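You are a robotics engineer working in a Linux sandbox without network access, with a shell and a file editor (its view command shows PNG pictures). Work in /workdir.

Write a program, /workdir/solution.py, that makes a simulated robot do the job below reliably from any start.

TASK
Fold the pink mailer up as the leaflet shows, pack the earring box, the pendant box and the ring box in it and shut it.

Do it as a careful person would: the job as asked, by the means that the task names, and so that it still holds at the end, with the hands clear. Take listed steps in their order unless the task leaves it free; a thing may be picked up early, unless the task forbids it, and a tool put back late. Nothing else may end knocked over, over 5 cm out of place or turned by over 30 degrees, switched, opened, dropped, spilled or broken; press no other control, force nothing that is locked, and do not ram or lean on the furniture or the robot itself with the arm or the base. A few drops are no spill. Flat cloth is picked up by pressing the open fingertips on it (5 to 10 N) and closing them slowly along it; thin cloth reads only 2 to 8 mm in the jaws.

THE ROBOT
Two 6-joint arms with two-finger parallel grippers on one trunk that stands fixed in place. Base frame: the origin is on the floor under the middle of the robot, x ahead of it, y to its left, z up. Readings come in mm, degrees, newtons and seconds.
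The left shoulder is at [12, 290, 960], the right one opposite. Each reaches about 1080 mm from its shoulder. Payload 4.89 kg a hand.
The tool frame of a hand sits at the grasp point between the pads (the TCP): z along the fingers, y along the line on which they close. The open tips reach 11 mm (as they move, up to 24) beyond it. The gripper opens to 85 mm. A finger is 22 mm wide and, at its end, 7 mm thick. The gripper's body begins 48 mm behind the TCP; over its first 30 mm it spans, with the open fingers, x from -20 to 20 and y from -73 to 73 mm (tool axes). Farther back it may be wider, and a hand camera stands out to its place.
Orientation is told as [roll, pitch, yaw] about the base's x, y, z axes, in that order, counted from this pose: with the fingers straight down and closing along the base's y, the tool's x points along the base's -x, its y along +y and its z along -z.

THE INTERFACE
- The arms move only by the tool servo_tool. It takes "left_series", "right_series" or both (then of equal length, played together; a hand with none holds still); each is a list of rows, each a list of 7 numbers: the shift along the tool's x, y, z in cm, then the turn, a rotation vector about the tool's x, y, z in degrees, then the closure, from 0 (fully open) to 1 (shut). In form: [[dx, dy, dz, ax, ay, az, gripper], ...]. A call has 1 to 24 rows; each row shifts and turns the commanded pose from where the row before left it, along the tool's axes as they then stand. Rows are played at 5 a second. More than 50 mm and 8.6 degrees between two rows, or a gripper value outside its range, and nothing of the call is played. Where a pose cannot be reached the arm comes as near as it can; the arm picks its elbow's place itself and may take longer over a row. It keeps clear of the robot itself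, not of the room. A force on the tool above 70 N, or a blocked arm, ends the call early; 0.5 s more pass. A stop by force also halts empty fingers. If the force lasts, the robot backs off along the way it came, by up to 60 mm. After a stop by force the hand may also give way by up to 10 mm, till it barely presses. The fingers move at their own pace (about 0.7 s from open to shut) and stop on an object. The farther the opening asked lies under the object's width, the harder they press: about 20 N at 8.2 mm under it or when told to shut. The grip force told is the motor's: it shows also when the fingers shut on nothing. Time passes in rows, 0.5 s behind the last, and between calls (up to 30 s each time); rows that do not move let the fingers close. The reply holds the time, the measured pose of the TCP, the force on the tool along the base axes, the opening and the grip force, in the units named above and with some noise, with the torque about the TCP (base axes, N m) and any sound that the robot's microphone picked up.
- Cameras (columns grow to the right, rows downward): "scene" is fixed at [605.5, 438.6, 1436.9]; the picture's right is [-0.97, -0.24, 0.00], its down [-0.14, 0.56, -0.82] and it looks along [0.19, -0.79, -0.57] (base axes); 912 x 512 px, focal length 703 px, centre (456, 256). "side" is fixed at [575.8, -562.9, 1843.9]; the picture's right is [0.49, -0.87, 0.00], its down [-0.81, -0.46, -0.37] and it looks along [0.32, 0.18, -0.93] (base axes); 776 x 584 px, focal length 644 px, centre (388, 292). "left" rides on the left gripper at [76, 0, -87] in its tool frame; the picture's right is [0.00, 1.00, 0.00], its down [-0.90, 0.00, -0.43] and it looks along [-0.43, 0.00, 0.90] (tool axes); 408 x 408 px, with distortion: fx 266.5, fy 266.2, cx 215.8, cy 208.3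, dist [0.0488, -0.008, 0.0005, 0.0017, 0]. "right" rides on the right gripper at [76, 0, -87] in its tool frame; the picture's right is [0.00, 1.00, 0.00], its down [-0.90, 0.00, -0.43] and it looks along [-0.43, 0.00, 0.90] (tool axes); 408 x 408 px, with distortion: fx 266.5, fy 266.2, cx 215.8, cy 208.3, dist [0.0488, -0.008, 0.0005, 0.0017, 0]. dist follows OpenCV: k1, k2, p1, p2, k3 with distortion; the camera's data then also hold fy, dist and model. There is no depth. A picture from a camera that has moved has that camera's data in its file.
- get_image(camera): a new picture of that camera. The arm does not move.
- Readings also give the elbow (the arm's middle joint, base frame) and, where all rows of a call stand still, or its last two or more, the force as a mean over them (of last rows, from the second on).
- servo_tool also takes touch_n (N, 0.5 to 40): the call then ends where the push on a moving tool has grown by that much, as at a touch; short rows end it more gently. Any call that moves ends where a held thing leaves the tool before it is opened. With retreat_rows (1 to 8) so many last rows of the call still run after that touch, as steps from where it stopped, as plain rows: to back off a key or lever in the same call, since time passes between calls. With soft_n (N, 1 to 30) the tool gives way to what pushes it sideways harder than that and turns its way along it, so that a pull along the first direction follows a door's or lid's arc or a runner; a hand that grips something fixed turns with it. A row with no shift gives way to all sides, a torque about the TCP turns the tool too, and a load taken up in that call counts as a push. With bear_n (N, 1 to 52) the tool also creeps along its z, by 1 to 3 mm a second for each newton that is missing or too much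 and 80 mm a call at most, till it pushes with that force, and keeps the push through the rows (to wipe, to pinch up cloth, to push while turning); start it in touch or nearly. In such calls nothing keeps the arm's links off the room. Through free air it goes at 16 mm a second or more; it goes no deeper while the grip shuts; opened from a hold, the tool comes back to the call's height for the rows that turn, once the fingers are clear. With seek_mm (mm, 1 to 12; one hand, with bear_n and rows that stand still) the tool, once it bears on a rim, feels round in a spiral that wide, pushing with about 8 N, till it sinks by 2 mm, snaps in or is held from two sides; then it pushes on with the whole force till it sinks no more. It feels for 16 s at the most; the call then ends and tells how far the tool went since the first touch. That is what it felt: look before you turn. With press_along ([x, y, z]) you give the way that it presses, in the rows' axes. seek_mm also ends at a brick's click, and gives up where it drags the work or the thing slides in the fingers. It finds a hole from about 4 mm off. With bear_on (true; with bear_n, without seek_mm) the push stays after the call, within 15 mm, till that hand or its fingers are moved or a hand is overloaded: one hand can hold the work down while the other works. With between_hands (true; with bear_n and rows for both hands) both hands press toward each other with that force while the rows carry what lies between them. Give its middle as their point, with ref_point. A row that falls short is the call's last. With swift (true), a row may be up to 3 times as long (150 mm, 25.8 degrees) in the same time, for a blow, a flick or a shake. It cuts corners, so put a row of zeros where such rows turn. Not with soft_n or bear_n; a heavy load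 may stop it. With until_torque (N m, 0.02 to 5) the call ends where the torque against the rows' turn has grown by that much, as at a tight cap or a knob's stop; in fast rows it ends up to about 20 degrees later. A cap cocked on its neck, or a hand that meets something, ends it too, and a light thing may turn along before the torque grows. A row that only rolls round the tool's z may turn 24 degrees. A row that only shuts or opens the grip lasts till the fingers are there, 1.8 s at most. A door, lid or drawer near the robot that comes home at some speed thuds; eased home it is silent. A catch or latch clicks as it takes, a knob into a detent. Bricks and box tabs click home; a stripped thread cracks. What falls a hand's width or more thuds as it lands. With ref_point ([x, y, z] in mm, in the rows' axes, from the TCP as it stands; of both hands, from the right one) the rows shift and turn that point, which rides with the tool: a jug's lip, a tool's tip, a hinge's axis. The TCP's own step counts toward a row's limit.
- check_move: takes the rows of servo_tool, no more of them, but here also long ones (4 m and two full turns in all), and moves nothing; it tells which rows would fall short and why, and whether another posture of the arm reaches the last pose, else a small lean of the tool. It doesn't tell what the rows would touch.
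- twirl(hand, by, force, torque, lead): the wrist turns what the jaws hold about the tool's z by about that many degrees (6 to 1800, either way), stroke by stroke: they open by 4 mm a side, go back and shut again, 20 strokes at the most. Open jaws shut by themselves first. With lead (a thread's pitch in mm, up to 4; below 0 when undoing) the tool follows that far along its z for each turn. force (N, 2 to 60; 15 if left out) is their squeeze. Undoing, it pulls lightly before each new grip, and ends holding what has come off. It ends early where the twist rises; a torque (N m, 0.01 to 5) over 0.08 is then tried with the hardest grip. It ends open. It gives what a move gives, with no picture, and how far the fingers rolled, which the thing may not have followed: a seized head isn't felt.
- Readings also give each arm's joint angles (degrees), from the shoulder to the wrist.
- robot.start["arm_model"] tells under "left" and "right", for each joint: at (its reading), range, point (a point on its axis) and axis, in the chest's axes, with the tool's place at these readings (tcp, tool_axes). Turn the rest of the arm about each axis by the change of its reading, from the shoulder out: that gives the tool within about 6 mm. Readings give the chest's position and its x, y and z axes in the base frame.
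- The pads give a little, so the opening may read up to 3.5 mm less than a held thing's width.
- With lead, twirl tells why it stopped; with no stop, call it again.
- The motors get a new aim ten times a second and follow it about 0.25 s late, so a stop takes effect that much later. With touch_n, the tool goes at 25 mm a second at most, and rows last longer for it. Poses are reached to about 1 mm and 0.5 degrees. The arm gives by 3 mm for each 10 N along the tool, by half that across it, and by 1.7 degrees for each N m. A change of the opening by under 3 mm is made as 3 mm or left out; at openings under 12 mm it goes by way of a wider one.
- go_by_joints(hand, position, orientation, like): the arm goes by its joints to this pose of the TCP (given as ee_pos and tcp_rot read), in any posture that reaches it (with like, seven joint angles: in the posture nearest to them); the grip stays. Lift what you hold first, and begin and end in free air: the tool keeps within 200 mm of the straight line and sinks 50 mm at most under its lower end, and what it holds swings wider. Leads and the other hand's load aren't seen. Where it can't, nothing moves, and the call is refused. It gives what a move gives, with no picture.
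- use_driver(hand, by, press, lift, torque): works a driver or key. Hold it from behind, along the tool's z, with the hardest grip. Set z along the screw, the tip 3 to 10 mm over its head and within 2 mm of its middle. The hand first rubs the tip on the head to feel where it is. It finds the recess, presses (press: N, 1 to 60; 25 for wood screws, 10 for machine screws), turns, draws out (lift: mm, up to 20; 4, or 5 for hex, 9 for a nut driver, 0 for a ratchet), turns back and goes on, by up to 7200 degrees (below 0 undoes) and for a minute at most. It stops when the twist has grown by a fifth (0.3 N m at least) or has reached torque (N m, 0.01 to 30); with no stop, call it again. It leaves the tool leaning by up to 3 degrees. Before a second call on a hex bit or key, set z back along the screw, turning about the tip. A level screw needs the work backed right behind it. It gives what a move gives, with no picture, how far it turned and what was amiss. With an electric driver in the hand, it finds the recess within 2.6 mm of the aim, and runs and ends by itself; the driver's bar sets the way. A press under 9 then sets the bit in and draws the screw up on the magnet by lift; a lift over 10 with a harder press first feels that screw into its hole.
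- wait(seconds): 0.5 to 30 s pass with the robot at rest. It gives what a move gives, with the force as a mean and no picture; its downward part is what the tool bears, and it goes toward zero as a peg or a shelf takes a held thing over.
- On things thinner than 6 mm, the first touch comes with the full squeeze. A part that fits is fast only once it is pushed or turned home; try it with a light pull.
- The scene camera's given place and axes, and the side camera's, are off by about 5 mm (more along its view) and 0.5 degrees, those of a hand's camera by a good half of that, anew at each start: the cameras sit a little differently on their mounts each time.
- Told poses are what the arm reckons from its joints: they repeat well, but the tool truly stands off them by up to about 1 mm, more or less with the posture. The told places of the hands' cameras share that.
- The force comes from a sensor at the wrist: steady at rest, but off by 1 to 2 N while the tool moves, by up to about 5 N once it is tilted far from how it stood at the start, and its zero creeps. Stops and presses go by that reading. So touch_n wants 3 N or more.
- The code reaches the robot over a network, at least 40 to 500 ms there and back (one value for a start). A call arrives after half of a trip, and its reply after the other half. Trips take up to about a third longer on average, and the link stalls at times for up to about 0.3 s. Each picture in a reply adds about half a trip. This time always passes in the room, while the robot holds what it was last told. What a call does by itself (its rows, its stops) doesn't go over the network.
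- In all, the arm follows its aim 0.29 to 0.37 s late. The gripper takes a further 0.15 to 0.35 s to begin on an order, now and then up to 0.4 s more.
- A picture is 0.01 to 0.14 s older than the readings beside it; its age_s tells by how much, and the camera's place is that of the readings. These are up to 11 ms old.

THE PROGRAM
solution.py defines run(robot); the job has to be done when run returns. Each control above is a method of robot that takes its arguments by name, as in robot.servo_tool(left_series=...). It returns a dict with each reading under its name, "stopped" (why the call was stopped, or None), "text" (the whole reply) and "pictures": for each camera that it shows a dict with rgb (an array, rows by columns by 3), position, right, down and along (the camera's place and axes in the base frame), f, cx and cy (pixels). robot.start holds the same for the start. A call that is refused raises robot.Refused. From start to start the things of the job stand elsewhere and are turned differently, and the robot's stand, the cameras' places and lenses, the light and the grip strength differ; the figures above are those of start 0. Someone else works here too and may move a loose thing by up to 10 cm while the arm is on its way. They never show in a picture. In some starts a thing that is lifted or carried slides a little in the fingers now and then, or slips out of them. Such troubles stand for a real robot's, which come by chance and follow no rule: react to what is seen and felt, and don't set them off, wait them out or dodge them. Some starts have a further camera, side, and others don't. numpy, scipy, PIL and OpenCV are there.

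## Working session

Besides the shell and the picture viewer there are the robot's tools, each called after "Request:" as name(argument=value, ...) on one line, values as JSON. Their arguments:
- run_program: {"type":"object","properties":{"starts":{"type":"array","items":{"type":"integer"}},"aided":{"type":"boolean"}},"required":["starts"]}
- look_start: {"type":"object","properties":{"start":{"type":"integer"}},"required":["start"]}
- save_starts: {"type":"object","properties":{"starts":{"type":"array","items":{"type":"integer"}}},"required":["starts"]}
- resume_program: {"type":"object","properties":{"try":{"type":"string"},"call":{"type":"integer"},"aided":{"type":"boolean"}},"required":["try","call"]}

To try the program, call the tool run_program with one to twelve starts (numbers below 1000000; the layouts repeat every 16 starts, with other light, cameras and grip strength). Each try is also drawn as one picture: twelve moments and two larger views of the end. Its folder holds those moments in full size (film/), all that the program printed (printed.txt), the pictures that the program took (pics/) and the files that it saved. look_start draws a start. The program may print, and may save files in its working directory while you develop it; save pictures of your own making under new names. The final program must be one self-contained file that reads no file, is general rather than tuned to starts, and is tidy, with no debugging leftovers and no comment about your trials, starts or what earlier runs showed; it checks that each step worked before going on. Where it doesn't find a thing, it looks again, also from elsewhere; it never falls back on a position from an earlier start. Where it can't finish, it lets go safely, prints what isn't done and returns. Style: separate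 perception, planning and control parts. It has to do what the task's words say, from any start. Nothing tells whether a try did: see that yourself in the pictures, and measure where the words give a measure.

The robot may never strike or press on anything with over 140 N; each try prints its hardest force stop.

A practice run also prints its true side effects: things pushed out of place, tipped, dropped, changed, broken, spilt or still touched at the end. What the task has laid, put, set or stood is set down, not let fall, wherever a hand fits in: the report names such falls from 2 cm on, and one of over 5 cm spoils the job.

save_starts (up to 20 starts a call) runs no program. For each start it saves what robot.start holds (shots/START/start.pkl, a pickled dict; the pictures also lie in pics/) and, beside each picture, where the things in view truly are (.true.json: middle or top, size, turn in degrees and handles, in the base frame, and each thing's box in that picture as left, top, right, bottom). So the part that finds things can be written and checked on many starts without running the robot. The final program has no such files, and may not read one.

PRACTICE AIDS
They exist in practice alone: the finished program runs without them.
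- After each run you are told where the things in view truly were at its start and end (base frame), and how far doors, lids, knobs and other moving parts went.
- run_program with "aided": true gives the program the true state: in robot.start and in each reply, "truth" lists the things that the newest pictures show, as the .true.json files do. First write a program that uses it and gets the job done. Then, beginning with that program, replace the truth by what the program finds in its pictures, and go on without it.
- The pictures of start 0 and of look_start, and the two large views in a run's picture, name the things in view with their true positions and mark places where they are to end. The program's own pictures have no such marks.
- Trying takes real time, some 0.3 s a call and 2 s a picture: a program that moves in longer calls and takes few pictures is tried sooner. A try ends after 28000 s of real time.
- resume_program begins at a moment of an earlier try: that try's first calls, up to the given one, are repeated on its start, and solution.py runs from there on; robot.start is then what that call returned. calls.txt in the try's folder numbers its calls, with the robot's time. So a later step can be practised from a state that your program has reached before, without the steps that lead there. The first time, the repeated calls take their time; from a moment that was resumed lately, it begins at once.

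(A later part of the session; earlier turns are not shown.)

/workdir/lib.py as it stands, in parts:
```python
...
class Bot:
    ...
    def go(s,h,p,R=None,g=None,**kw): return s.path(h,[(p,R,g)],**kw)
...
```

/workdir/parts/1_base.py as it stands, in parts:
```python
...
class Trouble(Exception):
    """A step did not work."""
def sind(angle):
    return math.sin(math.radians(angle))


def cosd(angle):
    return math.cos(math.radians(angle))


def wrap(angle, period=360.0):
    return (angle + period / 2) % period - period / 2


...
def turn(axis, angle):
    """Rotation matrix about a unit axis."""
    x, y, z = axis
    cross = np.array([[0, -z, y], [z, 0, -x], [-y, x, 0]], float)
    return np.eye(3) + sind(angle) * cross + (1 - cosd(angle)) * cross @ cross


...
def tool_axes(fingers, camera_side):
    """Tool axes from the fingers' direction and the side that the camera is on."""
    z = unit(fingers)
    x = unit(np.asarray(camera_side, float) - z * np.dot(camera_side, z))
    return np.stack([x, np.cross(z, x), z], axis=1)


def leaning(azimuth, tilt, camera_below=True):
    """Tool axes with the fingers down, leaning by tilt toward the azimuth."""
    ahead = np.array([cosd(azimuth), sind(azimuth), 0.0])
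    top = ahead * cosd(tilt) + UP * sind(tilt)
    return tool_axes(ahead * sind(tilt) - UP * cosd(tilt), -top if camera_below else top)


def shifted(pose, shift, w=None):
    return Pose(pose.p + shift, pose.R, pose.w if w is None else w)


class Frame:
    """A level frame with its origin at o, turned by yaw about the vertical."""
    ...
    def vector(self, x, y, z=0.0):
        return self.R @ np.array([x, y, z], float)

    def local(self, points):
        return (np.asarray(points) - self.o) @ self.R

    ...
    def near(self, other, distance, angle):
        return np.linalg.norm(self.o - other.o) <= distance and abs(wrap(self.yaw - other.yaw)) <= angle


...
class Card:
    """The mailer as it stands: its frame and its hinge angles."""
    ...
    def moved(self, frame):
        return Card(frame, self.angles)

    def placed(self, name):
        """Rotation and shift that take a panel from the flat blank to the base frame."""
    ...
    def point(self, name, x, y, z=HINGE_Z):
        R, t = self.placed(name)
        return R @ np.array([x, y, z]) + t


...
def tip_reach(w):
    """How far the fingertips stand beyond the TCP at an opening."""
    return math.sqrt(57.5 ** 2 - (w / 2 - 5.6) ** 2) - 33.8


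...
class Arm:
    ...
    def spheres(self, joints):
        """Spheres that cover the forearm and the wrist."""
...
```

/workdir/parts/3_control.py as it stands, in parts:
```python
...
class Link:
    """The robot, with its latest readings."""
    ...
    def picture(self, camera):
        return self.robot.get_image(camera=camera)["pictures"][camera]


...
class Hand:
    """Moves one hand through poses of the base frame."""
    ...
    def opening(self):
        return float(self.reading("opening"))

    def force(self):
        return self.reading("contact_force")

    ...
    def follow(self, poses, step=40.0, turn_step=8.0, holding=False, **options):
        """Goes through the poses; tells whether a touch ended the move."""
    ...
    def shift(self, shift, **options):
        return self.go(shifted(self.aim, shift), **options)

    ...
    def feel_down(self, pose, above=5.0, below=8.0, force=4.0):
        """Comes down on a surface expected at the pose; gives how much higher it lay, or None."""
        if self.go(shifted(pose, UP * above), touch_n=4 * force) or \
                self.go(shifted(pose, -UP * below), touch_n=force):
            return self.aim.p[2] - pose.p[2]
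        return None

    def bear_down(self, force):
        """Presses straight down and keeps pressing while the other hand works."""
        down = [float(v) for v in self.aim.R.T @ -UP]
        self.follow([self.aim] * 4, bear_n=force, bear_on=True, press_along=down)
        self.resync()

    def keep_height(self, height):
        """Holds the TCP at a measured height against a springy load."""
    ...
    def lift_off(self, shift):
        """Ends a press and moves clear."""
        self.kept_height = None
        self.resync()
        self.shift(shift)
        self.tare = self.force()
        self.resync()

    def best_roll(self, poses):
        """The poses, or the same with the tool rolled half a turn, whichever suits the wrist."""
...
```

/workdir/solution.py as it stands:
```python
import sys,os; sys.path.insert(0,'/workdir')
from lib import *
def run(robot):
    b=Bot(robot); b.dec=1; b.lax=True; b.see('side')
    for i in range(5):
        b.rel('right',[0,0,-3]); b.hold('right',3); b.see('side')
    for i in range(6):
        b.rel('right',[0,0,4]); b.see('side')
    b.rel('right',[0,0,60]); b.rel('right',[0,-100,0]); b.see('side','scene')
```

```bash
cd /workdir/parts && cat > 4_planning.py <<'E'
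# =============================================================================
# Planning
# =============================================================================

# A crease is pushed on from below, `along` its hinge and `radius` from it, round to `overfold`,
# by fingers that lean toward `azimuth`; it then springs back to about `rest`.
Crease = namedtuple("Crease", "name along radius overfold azimuth rest")
# Where the mailer lies for a step: `inset` from the table's front edge, the base's y, and its yaw.
Station = namedtuple("Station", "inset y yaw")
# Where on the mailer the left hand pins it down, and how that hand stands.
Pin = namedtuple("Pin", "x y azimuth camera_below")

CREASING = (
    (Station(88, -295, 180), Pin(-45, -30, -70, True),
     (Crease("right front ear", -70, 33, 170, -10, 90), Crease("right back ear", 70, 33, 170, 15, 90),
      Crease("right outer wall", 0, 85, 93, 0, 40))),
    (Station(198, -350, 90), Pin(45, 115, -70, True),
     (Crease("flap", -25, 31, 135, 10, 70),)),
    (Station(56, -385, 25), Pin(30, 30, -75, True),
     (Crease("left front ear", -70, 33, 170, 42, 90), Crease("left back ear", 70, 33, 170, 10, 90),
      Crease("left outer wall", 0, 85, 95, 25, 40))),
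)
ASSEMBLY = Station(50, -335, -90)
TURNING_SPOT = Station(130, -410, None)
# end of the mailer: pin, the fingers' lean at the start and the end of the swing, angle at rest
WALL_RAISING = {1: (Pin(-20, -20, -50, True), -33, 45, 40), -1: (Pin(-5, 20, -90, False), -48, 38, 45)}
WALL_TOP = 51.5
PACKING_LEAN = 27.0
PACKING_Y = 2.0


def station_frame(table, station):
    return Frame(table.edge + station.inset, station.y, table.z, station.yaw)


def view(target, distance, azimuth=0.0, tilt=0.0, camera_below=True):
    """A pose from which the hand's camera sees the target clear of the fingers."""
    R = leaning(azimuth, tilt, camera_below)
    return Pose(np.asarray(target) - R[:, 2] * distance, R, FULL_OPENING)


def tip_against(point, normal, R):
    """The shut fingers, with their foremost corner along the normal on the plane through the point."""
    corners = np.array([[x, y, tip_reach(0)] for x in (-PAD_HALF_WIDTH, PAD_HALF_WIDTH)
                        for y in (-PAD_THICKNESS, PAD_THICKNESS)]) @ R.T
    depth = corners @ normal
    weights = np.exp((depth - depth.max()) / 2)
    corner = weights @ corners / weights.sum()
    return Pose(point - corner - normal * (depth.max() - corner @ normal), R, 0.0)


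def blank_route(start, goal, table, most_turn=180.0):
    """Frames that take the blank from start toward goal; wide turns are made where there is room."""
    change = wrap(goal.yaw - start.yaw)
    keys = [start]
    if abs(change) > 20:
        spot = np.array([table.edge + TURNING_SPOT.inset, TURNING_SPOT.y, table.z])
        made = float(np.clip(change, -most_turn, most_turn))
        for yaw in start.yaw + np.linspace(0, made, int(abs(made) / 10) + 2):
            keys.append(Frame(*(spot - turn(UP, yaw) @ [*BLANK_MIDDLE, 0]), yaw))
    if abs(change) <= most_turn:
        keys.append(Frame(*goal.o, start.yaw + change))
    return keys


def slide_ways(route, table):
    """Ways of the open fingertips, pressed on either side wall, that drag the flat blank along the route.

    The card lags behind the fingers, so they go and turn a little further.
    """
    ways = []
    for x in (-126, 126):
        start = route[0]
        way = [Pose(start(x, 0) + 1.05 * (frame(x, 0) - start(x, 0)) + UP * (THICKNESS + tip_reach(FULL_OPENING)),
                    tool_axes(-UP, turn(UP, 1.25 * (frame.yaw - start.yaw)) @ start.ex), FULL_OPENING)
               for frame in route]
        room = min(pose.p[0] - 50 * abs(pose.R[0, 1]) for pose in way) - table.edge
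        ways.append((room, way))
    return [way for room, way in sorted(ways, key=lambda option: -option[0]) if room > 15]


def carry_way(card, route):
    """The way of fingers that pinch the upright right back ear and take the blank along the route."""
    x, y, _ = card.frame.local(card.point("right back ear", 103, 70))
    return [Pose(frame(x, y, 36), tool_axes(-UP, frame.ey), 0.0) for frame in route]


def pin_pose(card, pin):
    return tip_against(card.frame(pin.x, pin.y, THICKNESS), -UP, leaning(pin.azimuth, 35, pin.camera_below))


def crease_way(card, crease):
    """Approach, push and retreat of the shut fingers that fold an overhanging panel up and over."""
    _, hinge, outward, _ = PANELS[crease.name]
    spot = np.array(hinge) + np.array(outward) * crease.radius + np.abs(outward[::-1]) * crease.along
    R = leaning(crease.azimuth, 45)

    def pushing(angle, gap=0.0):
        folded = card.folded({crease.name: angle})
        return tip_against(folded.point(crease.name, *spot, -gap), folded.placed(crease.name)[0][:, 2], R)

    under = pushing(0, 22.5)
    beside = shifted(under, card.frame.vector(*outward) * 45)
    most = crease.overfold
    push = [pushing(angle) for angle in np.linspace(0, most, int(most / 12) + 2)]
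    retreat = [pushing(angle, (most - angle) * 0.1) for angle in np.linspace(most, most / 2, 5)[1:]]
    retreat.append(shifted(pushing(most / 2, 24), -25 * R[:, 2]))
    return [shifted(beside, UP * 90), beside, under], push + push[-1:] * 2, retreat


def wall_way(card, s):
    """The way of fingers that pinch a right ear and swing its wall up."""
    _, first_lean, last_lean, _ = WALL_RAISING[s]
    wall, ear, upright = f"{ENDS[s]} wall", f"right {ENDS[s]} ear", 93.0
    way = []
    for angle in np.linspace(card.angle(wall), upright, 14):
        lean = first_lean + (last_lean - first_lean) * angle / upright
        fingers = card.frame.vector(0, s * sind(lean), -cosd(lean))
        spot = card.folded({wall: angle, ear: 90}).point(ear, 115.5, s * 81)
        way.append(Pose(spot - 7 * fingers, tool_axes(fingers, card.frame.ey), 0.0))
    return way


def ear_clamp(frame, back, front, press=0.0):
    """Fingertips on both right ears' edges, with the back and front wall at these angles."""
    corners = np.array([(3.5, 44.5), (30, 44.5), (46, 19.5), (46, 0)])
    rim = np.vstack([np.linspace(a, b, 60) for a, b in zip(corners, corners[1:])])

    def swung(points, angle):
        along, out = np.transpose(points)
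        return 49 + along * cosd(angle) - out * sind(angle), HINGE_Z + along * sind(angle) + out * cosd(angle)

    def height(angle, pad):
        y, z = swung(rim, angle)
        return z[(y >= pad) & (y <= pad + PAD_THICKNESS)].max()

    y_back, y_front = swung((34.3, 37.8), back)[0], swung((34.3, 37.8), front)[0]
    w, middle = float(np.clip(y_back + y_front - PAD_THICKNESS, 14, FULL_OPENING)), (y_back - y_front) / 2
    z = min(height(back, w / 2 + middle), height(front, w / 2 - middle))
    return Pose(frame(80.5, middle, z - press + tip_reach(w)), tool_axes(-UP, frame.ex), w)


def side_pose(frame, k, inward, height, tilt, w, y=5.0, lean=25.0):
    """Fingers astride a side wall, told by the outer pad's tip from the wall's foot."""
    across = -k * frame.ex * cosd(tilt) + UP * sind(tilt)
    fingers = (-k * frame.ex * sind(tilt) - UP * cosd(tilt)) * cosd(lean) + frame.ey * sind(lean)
    tip = frame(k * (83 - inward), y, HINGE_Z + height)
    return Pose(tip + across * w / 2 - fingers * tip_reach(w), tool_axes(fingers, -frame.ey), w)


def roll_way(frame, k):
    """One finger stands the outer wall up while the other turns the inner wall over and down."""
    steps = ((-104, 16, 45, 40), (-75, 38, 45, 40), (-45, 48, 45, 40), (-20, 45, 45, 40), (-3, 40, 45, 40),
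             (-2, 39, 22, 40), (-2, 38, 0, 40), (-2, 27, 0, 36), (-2, 11, 0, 27))
    return [side_pose(frame, k, *step) for step in steps]


def wall_top_pose(frame, k):
    return tip_against(frame(k * 77, 0, WALL_TOP), -UP, side_pose(frame, k, 0, 0, 0, 0, lean=20).R)


def wing_pose(frame, k, angle):
    """Shut fingers from the side, on the back of a wing of the upright lid."""
    R = tool_axes(-UP * cosd(65) - k * frame.ex * sind(65), UP)
    along, normal = frame.vector(k * cosd(angle), -sind(angle)), frame.vector(-k * sind(angle), -cosd(angle))
    spot = frame(k * 72.3, 50.5, 101.5) + along * 29 - normal * HINGE_Z
    p = tip_against(spot, normal, R).p
    return Pose(np.r_[p[:2], spot[2] - tip_reach(0) * R[2, 2]], R, 0.0)


def lid_pose(frame, lid, flap, lean, w=None, reach=20.0):
    """One fingertip on the lid and one on the flap, or, with an opening given, on the lid alone."""
    ridge = np.array([50.5 - 94.5 * sind(lid), 49.5 + 94.5 * cosd(lid)])
    down_lid, fingers = np.array([sind(lid), -cosd(lid)]), np.array([sind(lean), -cosd(lean)])
    across = np.array([cosd(lean), sind(lean)])
    on_lid = ridge + HINGE_Z * np.array([cosd(lid), sind(lid)])
    if w is None:
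        both = lid + flap
        on_flap = ridge + reach * np.array([-sind(both), cosd(both)]) + HINGE_Z * np.array([cosd(both), sind(both)])
        on_lid = on_lid + down_lid * ((on_flap - on_lid) @ fingers) / (down_lid @ fingers)
        w = float((on_lid - on_flap) @ across)
    else:
        on_lid = on_lid + down_lid * reach
    p = on_lid - across * w / 2 - fingers * tip_reach(w)
    return Pose(frame(0, *p), tool_axes(frame.vector(0, *fingers), frame.ex), w)


def box_grip(box, kind, lean, height, spare, quarter=0):
    """Fingers round a box, leaning toward its Y (turned by quarters), their lowest corner at a height."""
    frame = Frame(*box.o, box.yaw + 90 * quarter)
    w = kind.size[quarter % 2] + spare
    R = tool_axes(frame.vector(0, sind(lean), -cosd(lean)), -frame.ey)
    tip = frame(0, 0.25 * (kind.size[2] - height) * sind(lean), height + PAD_HALF_WIDTH * sind(lean))
    return Pose(tip - R[:, 2] * tip_reach(kind.size[quarter % 2]), R, min(w, FULL_OPENING))


def rolled_about(pose, pivot, axis, angle):
    R = turn(axis, angle)
    return Pose(pivot + R @ (pose.p - pivot), R @ pose.R, pose.w)


def nudge_pose(frame, kind, x, y, k):
    """Shut fingers at the upper rim of a box whose middle is at (x, y), on the side away from k."""
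    R = tool_axes(frame.vector(0, sind(PACKING_LEAN), -cosd(PACKING_LEAN)), -frame.ey)
    corner = frame(x - k * (kind.size[0] / 2 + PAD_THICKNESS), y - 2, THICKNESS + kind.size[2] - 4.5)
    return Pose(corner - R @ [PAD_HALF_WIDTH, 0, tip_reach(0)], R, 0.0)


E
cat > 5_job.py <<'E'
# =============================================================================
# The job
# =============================================================================

TRIES = 4
LOW, HIGH = 130.0, 250.0  # travelling heights over the table, without and with the lid up


class Job:
    """The steps of the job, each one checked before the next."""

    def __init__(self, robot):
        self.link = Link(robot)
        self.left, self.right = Hand(self.link, "left"), Hand(self.link, "right")
        self.left.other, self.right.other = self.right, self.left
        self.eyes = Eyes()
        self.table = None
        self.card = None
        self.boxes = {}
        self.clear = LOW

    def steps(self):
        return (("finding the things", self.survey),
                ("clearing the boxes away", self.park_boxes),
                ("creasing the right side", lambda: self.crease(*CREASING[0])),
                ("creasing the tuck flap", lambda: self.crease(*CREASING[1])),
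                ("creasing the left side", lambda: self.crease(*CREASING[2])),
                ("raising the back and front wall", self.raise_walls),
                ("rolling the side walls over", self.roll_sides),
                ("folding the wings", self.fold_wings),
                ("packing the boxes", self.pack_boxes),
                ("shutting the lid", self.shut_lid))

    # ---- getting about and looking

    def height(self):
        return self.table.z + self.clear

    def travel(self, hand, pose):
        hand.travel(pose, self.height())

    def park_left(self):
        self.left.travel(Pose(np.array([520.0, 220.0, 1000.0]), leaning(-70, 0), 0.0), self.height() if self.table else 0)

    def stand_aside(self):
        """Puts the right hand where it leaves room for the left and sees the mailer."""
        self.travel(self.right, view(self.card.frame(*BLANK_MIDDLE), 300, 55, 32))

    def shoot(self, pose=None):
        if pose is not None:
            self.right.travel(pose, self.height() if self.table else 0)
        return self.eyes.shot(self.link.picture("right"), self.right.pose(), self.left.spheres())

    def look_at_card(self, expected=None, free=(), aside=False):
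        card = expected or self.card
        if aside:
            self.stand_aside()
        shot = self.shoot(None if aside else view(card.frame(0, 20), 290))
        self.card = self.eyes.fit_card([shot], card, free)

    def look_at_box(self, name):
        box = self.boxes[name]
        self.boxes[name] = self.eyes.fit_box([self.shoot(view(box.o, 150, 0, 15))], name, box)
        return self.boxes[name]

    def survey(self):
        self.park_left()
        shots = [self.shoot(view((800, y, 740), 330, 0, 15)) for y in (-650, -400, -180)]
        self.table, self.card, self.boxes = self.eyes.survey(shots)

    # ---- the small boxes

    def park_boxes(self):
        spots = [(45, -800), (135, -790), (45, -890)]
        for name, (inset, y) in zip(sorted(BOXES, key=lambda n: self.boxes[n].o[1]), spots):
            self.move_box(name, Frame(self.table.edge + inset, y, self.table.z, -90))

    def move_box(self, name, goal):
        kind, box, hand = BOXES[name], self.look_at_box(name), self.right
        quarter = min(range(4), key=lambda q: abs(wrap(box.yaw + 90 * q - 180, 180)) + 0.1 * abs(wrap(box.yaw + 90 * q + 90)))
        turns = (0, 180) if kind.size[0] != kind.size[1] else (0, 90, 180, 270)
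        goal = Frame(*goal.o, min((goal.yaw + t for t in turns), key=lambda yaw: abs(wrap(yaw - box.yaw))))
        grip, drop = hand.best_roll([box_grip(b, kind, 0, 4, 16, quarter) for b in (box, goal)])
        self.travel(hand, shifted(grip, UP * 50))
        hand.go(grip, touch_n=10)
        hand.grip(0)
        hand.follow([shifted(grip, UP * 32, 0), shifted(drop, UP * 32, 0), shifted(drop, UP * 5, 0)], step=25, holding=True)
        hand.go(shifted(drop, -UP * 4, 0), touch_n=3, holding=True)
        hand.grip(grip.w)
        hand.lift_off(UP * 50)
        self.boxes[name] = goal

    # ---- moving and holding the blank

    def slide(self, goal):
        """Drags the flat blank toward the goal with the open fingertips."""
        hand = self.right
        route = blank_route(self.card.frame, goal, self.table, most_turn=95)
        way = hand.best_roll(slide_ways(route, self.table)[0])
        self.travel(hand, shifted(way[0], UP * 25))
        found = hand.feel_down(way[0])
        if found is not None and abs(found) < 6:
            hand.follow([shifted(pose, UP * (found - 6)) for pose in way], step=8, turn_step=4)
        hand.lift_off(UP * 40)
        return route[-1]

    def carry(self, goal):
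        """Takes the blank to the goal by an upright ear."""
        hand = self.right
        way = hand.best_roll(carry_way(self.card, blank_route(self.card.frame, goal, self.table)))
        self.travel(hand, shifted(way[0], UP * 50, 40))
        hand.go(way[0]._replace(w=40))
        if hand.grip(0) > 1:
            hand.follow(way, step=15, turn_step=5, holding=True)
        hand.grip(34)
        hand.lift_off(UP * 60)
        return goal

    def bring_to(self, station):
        goal = station_frame(self.table, station)
        for _ in range(3 * TRIES):
            if self.card.frame.near(goal, 6, 3):
                return
            mover = self.carry if self.card.angle("right back ear") > 70 else self.slide
            self.look_at_card(self.card.moved(mover(goal)))
        raise Trouble("the mailer could not be brought into place")

    def pin(self, pin, above=40):
        """Pins the blank to the table with the left hand."""
        pose = pin_pose(self.card, pin)
        self.stand_aside()
        self.travel(self.left, shifted(pose, UP * above))
        found = self.left.feel_down(pose)
        if found is None or abs(found) > 6:
            raise Trouble("the left hand did not find the blank")
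        self.left.bear_down(30)

    def unpin(self):
        self.left.lift_off(UP * 110)
        self.park_left()

    # ---- folding

    def crease(self, station, pin, creases):
        self.look_at_card()
        self.bring_to(station)
        self.pin(pin)
        self.look_at_card(aside=True)
        for crease in creases:
            approach, push, retreat = crease_way(self.card, crease)
            self.right.travel(approach[0], 0)
            self.right.follow(approach[1:])
            self.right.follow(push, step=12)
            self.right.follow(retreat, step=15)
            self.card = self.card.folded({crease.name: crease.rest})
        self.stand_aside()
        self.unpin()
        self.look_at_card(free=[crease.name for crease in creases])

    def raise_walls(self):
        self.bring_to(ASSEMBLY)
        for s in (1, -1):
            hand, (pin, _, _, rest) = self.right, WALL_RAISING[s]
            self.pin(pin, above=90)
            self.look_at_card(aside=True)
            way = hand.best_roll(wall_way(self.card, s))
            self.travel(hand, shifted(way[0], UP * 50, 22))
            hand.go(way[0]._replace(w=22))
            if hand.grip(0) < 1:
                raise Trouble("no ear")
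            hand.follow(way[1:], holding=True)
            hand.grip(22)
            hand.lift_off(UP * 30 - 40 * hand.aim.R[:, 2])
            self.card = self.card.folded({f"{ENDS[s]} wall": rest})
            self.clear = HIGH
            self.stand_aside()
            self.left.lift_off(UP * 110)
        self.park_left()
        self.look_at_card(free=("back wall", "front wall"))

    def clamp_ears(self):
        """Stands the front and back wall up by pressing the right ears together, and holds them so."""
        hand, frame = self.right, self.card.frame
        first = ear_clamp(frame, 38, 45)
        self.travel(hand, shifted(first, UP * 30))
        if hand.feel_down(first, above=6, force=3) is None:
            raise Trouble("the fingers missed the ears")
        for angles in ((45, 48), (53, 53), (62, 62), (70, 70), (78, 78)):
            hand.follow([ear_clamp(frame, *angles, press=3)] * 2)
        last = hand.aim
        for z, w in ((61, 20), (58, 14), (55, 14), (53, 14)):
            hand.follow([Pose(np.r_[last.p[:2], frame.o[2] + z], last.R, w)] * 3)
        hand.keep_height(frame.o[2] + 57.5)
        self.card = self.card.folded({"back wall": 86, "front wall": 86})

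    def roll_side(self, hand, k):
        """Rolls a side wall over the ears and presses its tab into the floor."""
        frame = self.card.frame
        way = roll_way(frame, k)
        self.travel(hand, shifted(way[0], frame.vector(15 * k, 0, 110)))
        hand.follow([shifted(way[0], frame.vector(15 * k, 0)), way[0]])
        self.link.sounds.clear()
        hand.follow(way[1:], step=12, turn_step=5)
        hand.follow([side_pose(frame, k, -1.5, 13, 0, 14)] * 3)
        hand.follow([side_pose(frame, k, -1.5, 14.5, 0, 9.7)._replace(w=0)] * 4)
        hand.shift(-5 * UP)
        hand.follow([side_pose(frame, k, -3, 14, 0, 20)] * 2 + [side_pose(frame, k, -8, 60, 0, 26)])
        top = wall_top_pose(frame, k)
        hand.follow([shifted(top, 8.5 * UP)] * 4)
        hand.follow([shifted(top, -9.5 * UP)] * 2, step=3)
        hand.lift_off(UP * 20)
        print("click" in " ".join(self.link.sounds))
        self.card = self.card.folded({f"{SIDES[k]} {part}": 90 for part in ("outer wall", "wall top", "inner wall")})

    def hold_wall(self, hand, k):
        pose = side_pose(self.card.frame, k, -10, 25, 0, 26, y=-8)
        hand.follow([shifted(pose, self.card.frame.vector(0, -12, 40))] * 2 + [pose])
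        print(hand.grip(0))
        hand.shift(-2 * UP)

    def let_go_wall(self, hand, k):
        hand.follow([hand.aim._replace(w=26)] * 3)
        hand.lift_off(self.card.frame.vector(0, -20, 60))
        hand.shift(self.card.frame.vector(70 * k, -20, 40))

    def roll_sides(self):
        self.clamp_ears()
        frame = self.card.frame
        self.roll_side(self.left, -1)
        self.hold_wall(self.left, -1)
        self.right.lift_off(frame.vector(6, 0, 6))
        self.right.follow([shifted(self.right.aim, frame.vector(*way)) for way in ((0, 0, 20), (20, -25, 40), (20, -25, 100))])
        self.roll_side(self.right, 1)
        self.right.shift(frame.vector(40, -30, 60))
        self.card = self.card.folded({"back wall": 89, "front wall": 89})
        self.look_at_card(aside=True)

    def fold_wing(self, hand, k):
        frame = self.card.frame
        start = shifted(wing_pose(frame, k, 0), 10 * frame.ey)
        self.travel(hand, shifted(start, frame.vector(50 * k, 0, 40)))
        hand.follow([shifted(start, 40 * k * frame.ex), start])
        hand.follow([wing_pose(frame, k, angle) for angle in (*range(10, 181, 10), 185, 185, 185)], step=10)
        hand.follow([wing_pose(frame, k, angle) for angle in range(150, 69, -20)], step=10)
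        hand.shift(frame.vector(60 * k, 0, 30))
        self.card = self.card.folded({f"{SIDES[k]} wing": 90})

    def fold_wings(self):
        self.fold_wing(self.right, 1)
        self.stand_aside()
        self.let_go_wall(self.left, -1)
        self.look_at_card(aside=True, free=["right wing"])
        self.travel(self.right, shifted(side_pose(self.card.frame, 1, -10, 25, 0, 26, y=-8), self.card.frame.vector(0, -25, 70)))
        self.hold_wall(self.right, 1)
        self.fold_wing(self.left, -1)
        self.park_left()
        self.let_go_wall(self.right, 1)
        self.look_at_card(free=["left wing", "right wing", "lid"])

    # ---- packing and shutting

    def pack_box(self, name, x, roll, drop=0.0):
        kind, hand = BOXES[name], self.right
        self.look_at_card()
        box, frame = self.look_at_box(name), self.card.frame
        turns = (0, 180) if kind.size[0] != kind.size[1] else (0, 90, 180, 270)
        box = Frame(*box.o, min((box.yaw + t for t in turns), key=lambda yaw: abs(wrap(yaw - frame.yaw))))
        grip = box_grip(box, kind, PACKING_LEAN, kind.grip_height, 16)
        hand.travel(shifted(grip, UP * 50), 0)
        hand.go(grip, touch_n=10)
        print(hand.grip(0))

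        def at(x, y, z):
            return box_grip(Frame(*frame(x, y, z), frame.yaw), kind, PACKING_LEAN, kind.grip_height, 0)._replace(w=0)

        goal = rolled_about(at(x, PACKING_Y, THICKNESS + drop), frame(x - kind.size[0] / 2, 0, THICKNESS), frame.ey, -roll)
        hand.follow([shifted(grip, UP * 32, 0), at(170, -20, 32), at(150, -20, 60), at(x, -20, 60), at(x, -6, 58),
                     shifted(goal, frame.vector(0, -4, 35)), shifted(goal, UP * 26), shifted(goal, UP * 26)], step=20, holding=True)
        print(hand.go(shifted(goal, -UP * (0 if drop else 2)), touch_n=3, holding=True), hand.aim.p - goal.p)
        hand.follow([hand.aim._replace(w=kind.size[0] + 7)] * 4)
        hand.lift_off(frame.vector(0, -10, 55))
        hand.shift(frame.vector(0, -40, 40))
        self.boxes[name] = Frame(*frame(x, PACKING_Y, THICKNESS), frame.yaw)

    def look_inside(self, name):
        shot = self.shoot(view(self.card.frame(0, 0, 20), 170, 0, 15))
        self.card = self.eyes.fit_card([shot], self.card)
        self.boxes[name] = self.eyes.fit_box([shot], name, self.boxes[name])

    def nudge_box(self, name):
        kind, hand = BOXES[name], self.right
        self.look_inside(name)
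        frame = self.card.frame
        x, y, _ = frame.local(self.boxes[name].o)
        k = np.sign(kind.slot - x)
        start = shifted(nudge_pose(frame, kind, x, y, k), -4 * k * frame.ex)
        hand.travel(shifted(start, frame.vector(0, -20, 60)), 0)
        hand.go(shifted(start, UP * 12))
        print(hand.go(start, touch_n=3))
        hand.follow([nudge_pose(frame, kind, kind.slot, y, k)] * 2, step=3)
        hand.follow([shifted(hand.aim, frame.vector(*way)) for way in ((-3 * k, 0, 0), (-3 * k, -10, 50), (0, -50, 90))])
        self.look_inside(name)

    def pack_boxes(self):
        self.pack_box("earring box", 14, 0)
        self.nudge_box("earring box")
        self.pack_box("pendant box", -28, 0)
        self.nudge_box("pendant box")
        self.pack_box("ring box", BOXES["ring box"].slot, 0, drop=10.5)
        self.look_inside("ring box")

    def shut_lid(self):
        hand = self.right
        self.look_at_card(free=["lid", "flap"])
        frame = self.card.frame
        start = lid_pose(frame, 0, 72, -35)
        self.travel(hand, shifted(start, -35 * start.R[:, 2]))
        hand.go(shifted(start, -4 * start.R[:, 2]))
        for step in ((0, 80, -35), (4, 90, -28), (8, 98, -18), (20, 104, -10), (35, 106, 0), (50, 106, 12), (62, 106, 22), (72, 106, 28), (78, 104, 30)):
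            hand.follow([lid_pose(frame, *step)] * 2, step=8, turn_step=4)
            self.peek()
        for lid, lean in ((79, 20), (82, 0), (88, 0), (92, 0), (96, 0)):
            hand.follow([lid_pose(frame, lid, 90, lean, 48, 25)] * 2, step=8, turn_step=4)
            self.peek()
        hand.lift_off(UP * 80)
        self.look_at_card(self.card.folded({"lid": 90}), free=["lid"])


def run(robot):
    job = Job(robot)
    for name, step in job.steps():
        step()
E
cat > 2_perception.py <<'E'
Table = namedtuple("Table", "z edge")
class Eyes:
    pass


E
cat > dev.py <<'E'


# ---------------------------------------------------------------- development only
import pickle, os, sys, traceback, time
np.set_printoptions(suppress=True, precision=1, linewidth=160)
CALLS = [0]; TRUTH = {}; REC = []
def short(n): return ''.join(w[0] for w in n.split()) if ' ' in n else n
def things(r):
    t = r.get('truth', []); return t['things'] if isinstance(t, dict) else t
def true_card(T, prev=None):
    m = T['pink mailer']; A = dict(prev.angles) if prev else {}
    fr = Frame(m['centre'][0], m['centre'][1], 740, m['yaw'])
    for k, x in T.items():
        if 'now' in x and k.startswith('pink mailer '):
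            A[k[12:].replace('lid wing', 'wing').replace('tuck ', '')] = x['now']
    for k, x in T.items():
        if k.endswith(' ear') and k.startswith('pink mailer'):
            w = k.split()[3] + ' wall'; sg = 1 if 'back' in k else -1; a = np.array(x['axis']) * (1 if 'left' in k else -1) * sg
            if 'pink mailer ' + w not in T: A[w] = math.degrees(math.atan2(a[2], sg * a @ fr.ey))
    return Card(fr, A)
def describe(T):
    if 'pink mailer' not in T: return ''
    c = true_card(T); m = T['pink mailer']
    s = f"{c.frame.o[:2]} {m['yaw']} t{m['tilt']} " + ' '.join(f'{short(k)}={v:.0f}' for k, v in sorted(c.angles.items()) if abs(v) > 1.5 and not (QUIET and abs(v - 90) < 2.5 and 'wing' not in k and k != 'lid'))
    for n in BOXES:
        if n in T and np.abs(c.frame.local(T[n]['centre'])[:2]).max() < 110: s += f" | {n[:4]} {c.frame.local(T[n]['centre'])} {wrap(T[n]['yaw'] - m['yaw'], 90):.0f} t{T[n]['tilt']}"
    return s
class Counting:
    def __init__(s, r): s.r = r; s.start = r.start; s.Refused = r.Refused
    def servo_tool(s, **k):
        CALLS[0] += 1; r = s.r.servo_tool(**k); h = 'left' if 'left_series' in k else 'right'; f = np.array(r[h + '_contact_force'])
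        if VERBOSE or (r['stopped'] and 'as much' not in str(r['stopped']) and 'left the' not in str(r['stopped'])) or r.get('heard') or np.linalg.norm(f) > 40:
            print(' ', CALLS[0], h[0], np.array(r[h + '_ee_pos']), 'F', f, 'o', r[h + '_opening'], str(r['stopped'] or '')[:70], r.get('heard') or '')
        return r
    def get_image(s, **k):
        CALLS[0] += 1; r = s.r.get_image(**k); s.truth = {x['name']: x for x in things(r)}; TRUTH.clear(); TRUTH.update(s.truth); return r
class TruthEyes(Eyes):
    def shot(s, pic, pose, others):
        REC.append(dict(pic=pic, pose=tuple(pose), others=others, truth=dict(TRUTH), call=CALLS[0], line=[f.name for f in traceback.extract_stack()[-5:-1]]))
        return dict(TRUTH)
    def survey(s, shots):
        T = {}
        for x in shots: T.update(x)
        return Table(740., EDGE), true_card(T), {n: Frame(*T[n]['centre'][:2], 740, T[n]['yaw']) for n in BOXES}
    def fit_card(s, shots, guess, free=()):
        REC[-1].update(guess=(guess.frame.o, guess.frame.yaw, guess.angles), free=free)
        print(CALLS[0], 'card', describe(shots[0])); c = true_card(shots[0], guess)
        return Card(c.frame, {**guess.angles, **{k: c.angle(k) for k in free}})
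    def fit_box(s, shots, name, guess):
        x = shots[0][name]; REC[-1].update(box=name); return Frame(*x['centre'][:2], x['foot_top_z'][0], x['yaw'])
def peek(s):
    s.link.picture(PEEK); print(CALLS[0], 'peek', describe(TRUTH), 'F', s.right.force(), s.right.opening())
Job.peek = peek
def run(robot):
    global EDGE
    robot = Counting(robot); first = 0
    if RESUME:
        st = pickle.load(open(RESUME, 'rb')); robot.start = {**st['start'], **robot.start}
    job = Job(robot)
    if AIDED: job.eyes = TruthEyes()
    if RESUME:
        first, CALLS[0], EDGE = st['i'], st['calls'], st['edge']; job.table = st['table'] and Table(*st['table']); job.clear = st['clear']
        job.card = st['card'] and Card(Frame(*st['card'][0], st['card'][1]), st['card'][2]); job.boxes = {n: Frame(*o, y) for n, (o, y) in st['boxes'].items()}
        job.eyes.__dict__.update(st['eyes'])
        for h, a in zip((job.left, job.right), st['aims']): h.aim = Pose(*a)
    else:
        T = {x['name']: x for x in things(robot.start)}; EDGE = round((T['cleaner bottle']['centre'][0] - 105) / 50) * 50 if 'cleaner bottle' in T else 600
    try:
        for i, (name, step) in enumerate(job.steps()):
            if i < first: continue
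            if i > LAST: break
            c = job.card
            pickle.dump(dict(i=i, calls=CALLS[0], edge=EDGE, table=job.table and tuple(job.table), clear=job.clear, card=c and (c.frame.o, c.frame.yaw, c.angles), eyes=job.eyes.__dict__,
                             boxes={n: (b.o, b.yaw) for n, b in job.boxes.items()}, aims=[tuple(h.aim) for h in (job.left, job.right)], start={k: v for k, v in robot.start.items() if k not in ('pictures', 'truth')}), open(f'state{i}.pkl', 'wb'))
            print('==', i, name, 'call', CALLS[0]); step()
    except Exception:
        print(CALLS[0], traceback.format_exc()[-900:])
    pickle.dump(REC, open('rec.pkl', 'wb'))
E
cd /workdir && cat > build.py <<'E'
import sys,glob
# build.py final | build.py KEY=VALUE ...
src=''.join(open(f).read() for f in sorted(glob.glob('/workdir/parts/[0-9]_*.py')))
if sys.argv[1:]!=['final']:
    cfg=dict(AIDED=True,VERBOSE=False,RESUME=None,LAST=99,PEEK='side',QUIET=False)
    for a in sys.argv[1:]:
        k,v=a.split('=',1)
        if k=='RESUME':
            r,i=v.split(':'); cfg[k]=glob.glob(f'/workdir/runs/{r}*/state{i}.pkl')[0]
            import pickle; print(cfg[k].split('/')[3],'call',pickle.load(open(cfg[k],'rb'))['calls'])
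        else: cfg[k]=eval(v)
    src+='\n'+''.join(f'{k} = {v!r}\n' for k,v in cfg.items())+open('/workdir/parts/dev.py').read()
compile(src,'s','exec'); open('/workdir/solution.py','w').write(src); print(len(src.split('\n')),'lines')
E
python3 build.py
```

```text
1101 lines
```

Request:
run_program(starts=[0], aided=true)

```text
start 0: the program ran to its end; ended at 14 s after 9 calls; force stops 0; side effects: none; picture: runs/041_start0/film.png
truly, at the start (base frame, mm): pink mailer middle [824.0, -364.0, 741.0], turned -86.0 degrees; earring box middle [960.0, -184.0, 750.0], turned 140.0 degrees; pink mailer inside top [828.0, -364.0, 743.0], turned -86.0 degrees; pendant box middle [887.0, -96.0, 749.0], turned 177.0 degrees; ring box middle [795.0, -104.0, 752.0], turned 12.0 degrees; polish jar middle [755.0, 15.0, 760.0], turned -90.0 degrees; cleaner bottle middle [755.0, -42.0, 773.0], turned -90.0 degrees; pink mailer front wall middle [751.0, -370.0, 741.0], turned to 0.0 degrees (shut 90.0, open 0.0); pink mailer right front ear middle [760.0, -470.0, 741.0], turned to -0.0 degrees (shut 90.0, open 0.0); pink mailer left front ear middle [744.0, -269.0, 741.0], turned to -0.0 degrees (shut 90.0, open 0.0); wax stick middle [813.0, 15.0, 763.0], turned -90.0 degrees; ear back tin middle [817.0, -42.0, 760.0], turned -90.0 degrees; dusting brush middle [865.0, 15.0, 772.0], turned -90.0 degrees; pink mailer right outer wall middle [832.0, -472.0, 741.0], turned to -0.0 degrees (shut 90.0, open 0.0); pink mailer left outer wall middle [815.0, -257.0, 741.0], turned to -0.0 degrees (shut 90.0, open 0.0); pink mailer right wall top middle [834.0, -499.0, 741.0], turned to -0.0 degrees (shut 90.0, open 0.0)
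truly, at the end (base frame, mm): pink mailer middle [824.0, -364.0, 741.0], turned -86.0 degrees; earring box middle [960.0, -184.0, 750.0], turned 140.0 degrees; pink mailer inside top [828.0, -364.0, 743.0], turned -86.0 degrees; pendant box middle [887.0, -96.0, 749.0], turned 177.0 degrees; ring box middle [795.0, -104.0, 752.0], turned 12.0 degrees; pink mailer left back ear middle [887.0, -258.0, 741.0], turned to 0.0 degrees (shut 90.0, open 0.0); pink mailer left lid wing middle [962.0, -264.0, 741.0], turned to 0.0 degrees (shut 90.0, open 0.0); pink mailer left inner wall middle [811.0, -203.0, 741.0], turned to 0.0 degrees (shut 90.0, open 0.0); pink mailer left wall top middle [813.0, -230.0, 741.0], turned to -0.0 degrees (shut 90.0, open 0.0); buffing block middle [893.0, -42.0, 758.0], turned -90.0 degrees; pink mailer left outer wall middle [815.0, -257.0, 741.0], turned to -0.0 degrees (shut 90.0, open 0.0); ear back tin middle [817.0, -42.0, 760.0], turned -90.0 degrees; teal t-shirt middle [1113.0, -161.0, 772.0], its own corners (two of the hem, then the upper outer ends) [[1034.0, -165.0, 741.0], [1106.0, -157.0, 741.0], [1162.0, -259.0, 741.0], [1058.0, -84.0, 741.0]], the middle of its top edge [1197.0, -184.0, 745.0], 21% lying open; pink mailer lid middle [968.0, -353.0, 741.0], turned to -0.0 degrees (shut 90.0, open 0.0); pink mailer back wall middle [896.0, -359.0, 741.0], turned to -0.0 degrees (shut 90.0, open 0.0); dusting brush middle [865.0, 15.0, 772.0], turned -90.0 degrees
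truly, parts that move: pink mailer front wall turns from 90 (shut) to 0 (open) degrees: 0 at the start, 0 to 0 on the way, 0 at the end; pink mailer right front ear turns from 90 (shut) to 0 (open) degrees: -0 at the start, -0 to -0 on the way, -0 at the end; pink mailer left front ear turns from 90 (shut) to 0 (open) degrees: -0 at the start, -0 to -0 on the way, -0 at the end; pink mailer right outer wall turns from 90 (shut) to 0 (open) degrees: -0 at the start, -0 to -0 on the way, -0 at the end; pink mailer left outer wall turns from 90 (shut) to 0 (open) degrees: -0 at the start, -0 to -0 on the way, -0 at the end; pink mailer right wall top turns from 90 (shut) to 0 (open) degrees: -0 at the start, -0 to -0 on the way, -0 at the end; pink mailer left wall top turns from 90 (shut) to 0 (open) degrees: -0 at the start, -0 to -0 on the way, -0 at the end; pink mailer right inner wall turns from 90 (shut) to 0 (open) degrees: 0 at the start, 0 to 0 on the way, 0 at the end
== 0 finding the things call 0
== 1 clearing the boxes away call 7
9 Traceback (most recent call last):
  File "solution.py", line 1097, in run
    print('==', i, name, 'call', CALLS[0]); step()
                                            ~~~~^^
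  File "solution.py", line 759, in park_boxes
    self.move_box(name, Frame(self.table.edge + inset, y, self.table.z, -90))
    ~~~~~~~~~~~~~^^^^^^^^^^^^^^^^^^^^^^^^^^^^^^^^^^^^^^^^^^^^^^^^^^^^^^^^^^^^
  File "solution.py", line 766, in move_box
    grip, drop = hand.best_roll([box_grip(b, kind, 0, 4, 16, quarter) for b in (box, goal)])
                 ~~~~~~~~~~~~~~^^^^^^^^^^^^^^^^^^^^^^^^^^^^^^^^^^^^^^^^^^^^^^^^^^^^^^^^^^^^^
  File "solution.py", line 472, in best_roll
    raise Trouble(f"the {self.side} hand cannot follow the way from {poses[0].p.round()}")
<run_path>.Trouble: the right hand cannot follow the way from [ 960. -184.  764.]
```

```bash
cd /workdir && ls runs/041*/pics | grep png; python3 -c "
import cv2,numpy as np,glob
fs=sorted(glob.glob('runs/041*/pics/*_right.png'))[-4:]
ims=[cv2.resize(cv2.imread(f),None,fx=1.3,fy=1.3,interpolation=cv2.INTER_CUBIC) for f in fs]
cv2.imwrite('pics/a.png',np.vstack([np.hstack(ims[:2]),np.hstack(ims[2:])]))"
```

```text
000_left.png
000_right.png
000_scene.png
000_side.png
004_right.png
006_right.png
009_right.png
011_right.png
```

View /workdir/pics/a.png

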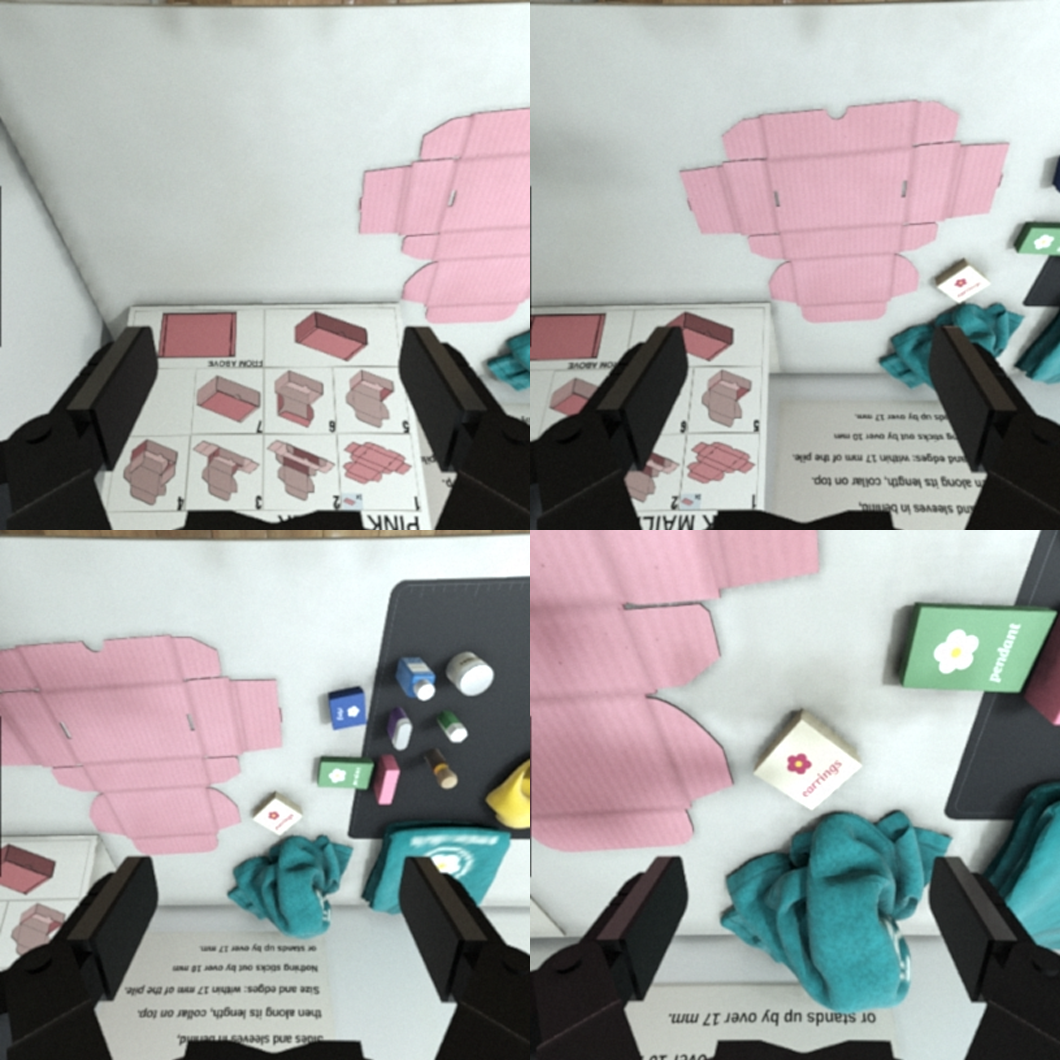

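Request:
save_starts(starts=[16,17,18,19,20,21,22,23,24,25,26,27,28,29,30,31,32,33,34,35])

```text
shots/16: start.pkl, pics/000_scene.true.json, pics/000_right.true.json, pics/000_left.true.json, pics/000_side.true.json
shots/17: start.pkl, pics/000_scene.true.json, pics/000_right.true.json, pics/000_left.true.json, pics/000_side.true.json
shots/18: start.pkl, pics/000_scene.true.json, pics/000_right.true.json, pics/000_left.true.json, pics/000_side.true.json
shots/19: start.pkl, pics/000_scene.true.json, pics/000_right.true.json, pics/000_left.true.json, pics/000_side.true.json
shots/20: start.pkl, pics/000_scene.true.json, pics/000_right.true.json, pics/000_left.true.json, pics/000_side.true.json
shots/21: start.pkl, pics/000_scene.true.json, pics/000_right.true.json, pics/000_left.true.json, pics/000_side.true.json
shots/22: start.pkl, pics/000_scene.true.json, pics/000_right.true.json, pics/000_left.true.json, pics/000_side.true.json
shots/23: start.pkl, pics/000_scene.true.json, pics/000_right.true.json, pics/000_left.true.json, pics/000_side.true.json
shots/24: start.pkl, pics/000_scene.true.json, pics/000_right.true.json, pics/000_left.true.json, pics/000_side.true.json
shots/25: start.pkl, pics/000_scene.true.json, pics/000_right.true.json, pics/000_left.true.json, pics/000_side.true.json
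shots/26: start.pkl, pics/000_scene.true.json, pics/000_right.true.json, pics/000_left.true.json, pics/000_side.true.json
shots/27: start.pkl, pics/000_scene.true.json, pics/000_right.true.json, pics/000_left.true.json, pics/000_side.true.json
shots/28: start.pkl, pics/000_scene.true.json, pics/000_right.true.json, pics/000_left.true.json, pics/000_side.true.json
shots/29: start.pkl, pics/000_scene.true.json, pics/000_right.true.json, pics/000_left.true.json, pics/000_side.true.json
shots/30: start.pkl, pics/000_scene.true.json, pics/000_right.true.json, pics/000_left.true.json, pics/000_side.true.json
shots/31: start.pkl, pics/000_scene.true.json, pics/000_right.true.json, pics/000_left.true.json, pics/000_side.true.json
shots/32: start.pkl, pics/000_scene.true.json, pics/000_right.true.json, pics/000_left.true.json, pics/000_side.true.json
shots/33: start.pkl, pics/000_scene.true.json, pics/000_right.true.json, pics/000_left.true.json, pics/000_side.true.json
shots/34: start.pkl, pics/000_scene.true.json, pics/000_right.true.json, pics/000_left.true.json, pics/000_side.true.json
shots/35: start.pkl, pics/000_scene.true.json, pics/000_right.true.json, pics/000_left.true.json, pics/000_side.true.json
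```

Request:
save_starts(starts=[36,37,38,39,40,41,42,43,44,45,46,47,48,49,50,51,52,53,54,55])

```text
shots/36: start.pkl, pics/000_scene.true.json, pics/000_right.true.json, pics/000_left.true.json, pics/000_side.true.json
shots/37: start.pkl, pics/000_scene.true.json, pics/000_right.true.json, pics/000_left.true.json, pics/000_side.true.json
shots/38: start.pkl, pics/000_scene.true.json, pics/000_right.true.json, pics/000_left.true.json, pics/000_side.true.json
shots/39: start.pkl, pics/000_scene.true.json, pics/000_right.true.json, pics/000_left.true.json, pics/000_side.true.json
shots/40: start.pkl, pics/000_scene.true.json, pics/000_right.true.json, pics/000_left.true.json, pics/000_side.true.json
shots/41: start.pkl, pics/000_scene.true.json, pics/000_right.true.json, pics/000_left.true.json, pics/000_side.true.json
shots/42: start.pkl, pics/000_scene.true.json, pics/000_right.true.json, pics/000_left.true.json, pics/000_side.true.json
shots/43: start.pkl, pics/000_scene.true.json, pics/000_right.true.json, pics/000_left.true.json, pics/000_side.true.json
shots/44: start.pkl, pics/000_scene.true.json, pics/000_right.true.json, pics/000_left.true.json, pics/000_side.true.json
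shots/45: start.pkl, pics/000_scene.true.json, pics/000_right.true.json, pics/000_left.true.json, pics/000_side.true.json
shots/46: start.pkl, pics/000_scene.true.json, pics/000_right.true.json, pics/000_left.true.json, pics/000_side.true.json
shots/47: start.pkl, pics/000_scene.true.json, pics/000_right.true.json, pics/000_left.true.json, pics/000_side.true.json
shots/48: start.pkl, pics/000_scene.true.json, pics/000_right.true.json, pics/000_left.true.json, pics/000_side.true.json
shots/49: start.pkl, pics/000_scene.true.json, pics/000_right.true.json, pics/000_left.true.json, pics/000_side.true.json
shots/50: start.pkl, pics/000_scene.true.json, pics/000_right.true.json, pics/000_left.true.json, pics/000_side.true.json
shots/51: start.pkl, pics/000_scene.true.json, pics/000_right.true.json, pics/000_left.true.json, pics/000_side.true.json
shots/52: start.pkl, pics/000_scene.true.json, pics/000_right.true.json, pics/000_left.true.json, pics/000_side.true.json
shots/53: start.pkl, pics/000_scene.true.json, pics/000_right.true.json, pics/000_left.true.json, pics/000_side.true.json
shots/54: start.pkl, pics/000_scene.true.json, pics/000_right.true.json, pics/000_left.true.json, pics/000_side.true.json
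shots/55: start.pkl, pics/000_scene.true.json, pics/000_right.true.json, pics/000_left.true.json, pics/000_side.true.json
```

```bash
cd /workdir && python3 -c "
import cv2,numpy as np,glob
ims=[]
for s in range(16,56):
    im=cv2.imread(f'shots/{s}/pics/000_right.png'); im=cv2.resize(im,(170,170),interpolation=cv2.INTER_AREA); cv2.putText(im,str(s),(3,14),0,.45,(0,255,255),1); ims.append(im)
cv2.imwrite('pics/a.png',np.vstack([np.hstack(ims[i:i+8]) for i in range(0,40,8)]))"
```

```text
(no output)
```

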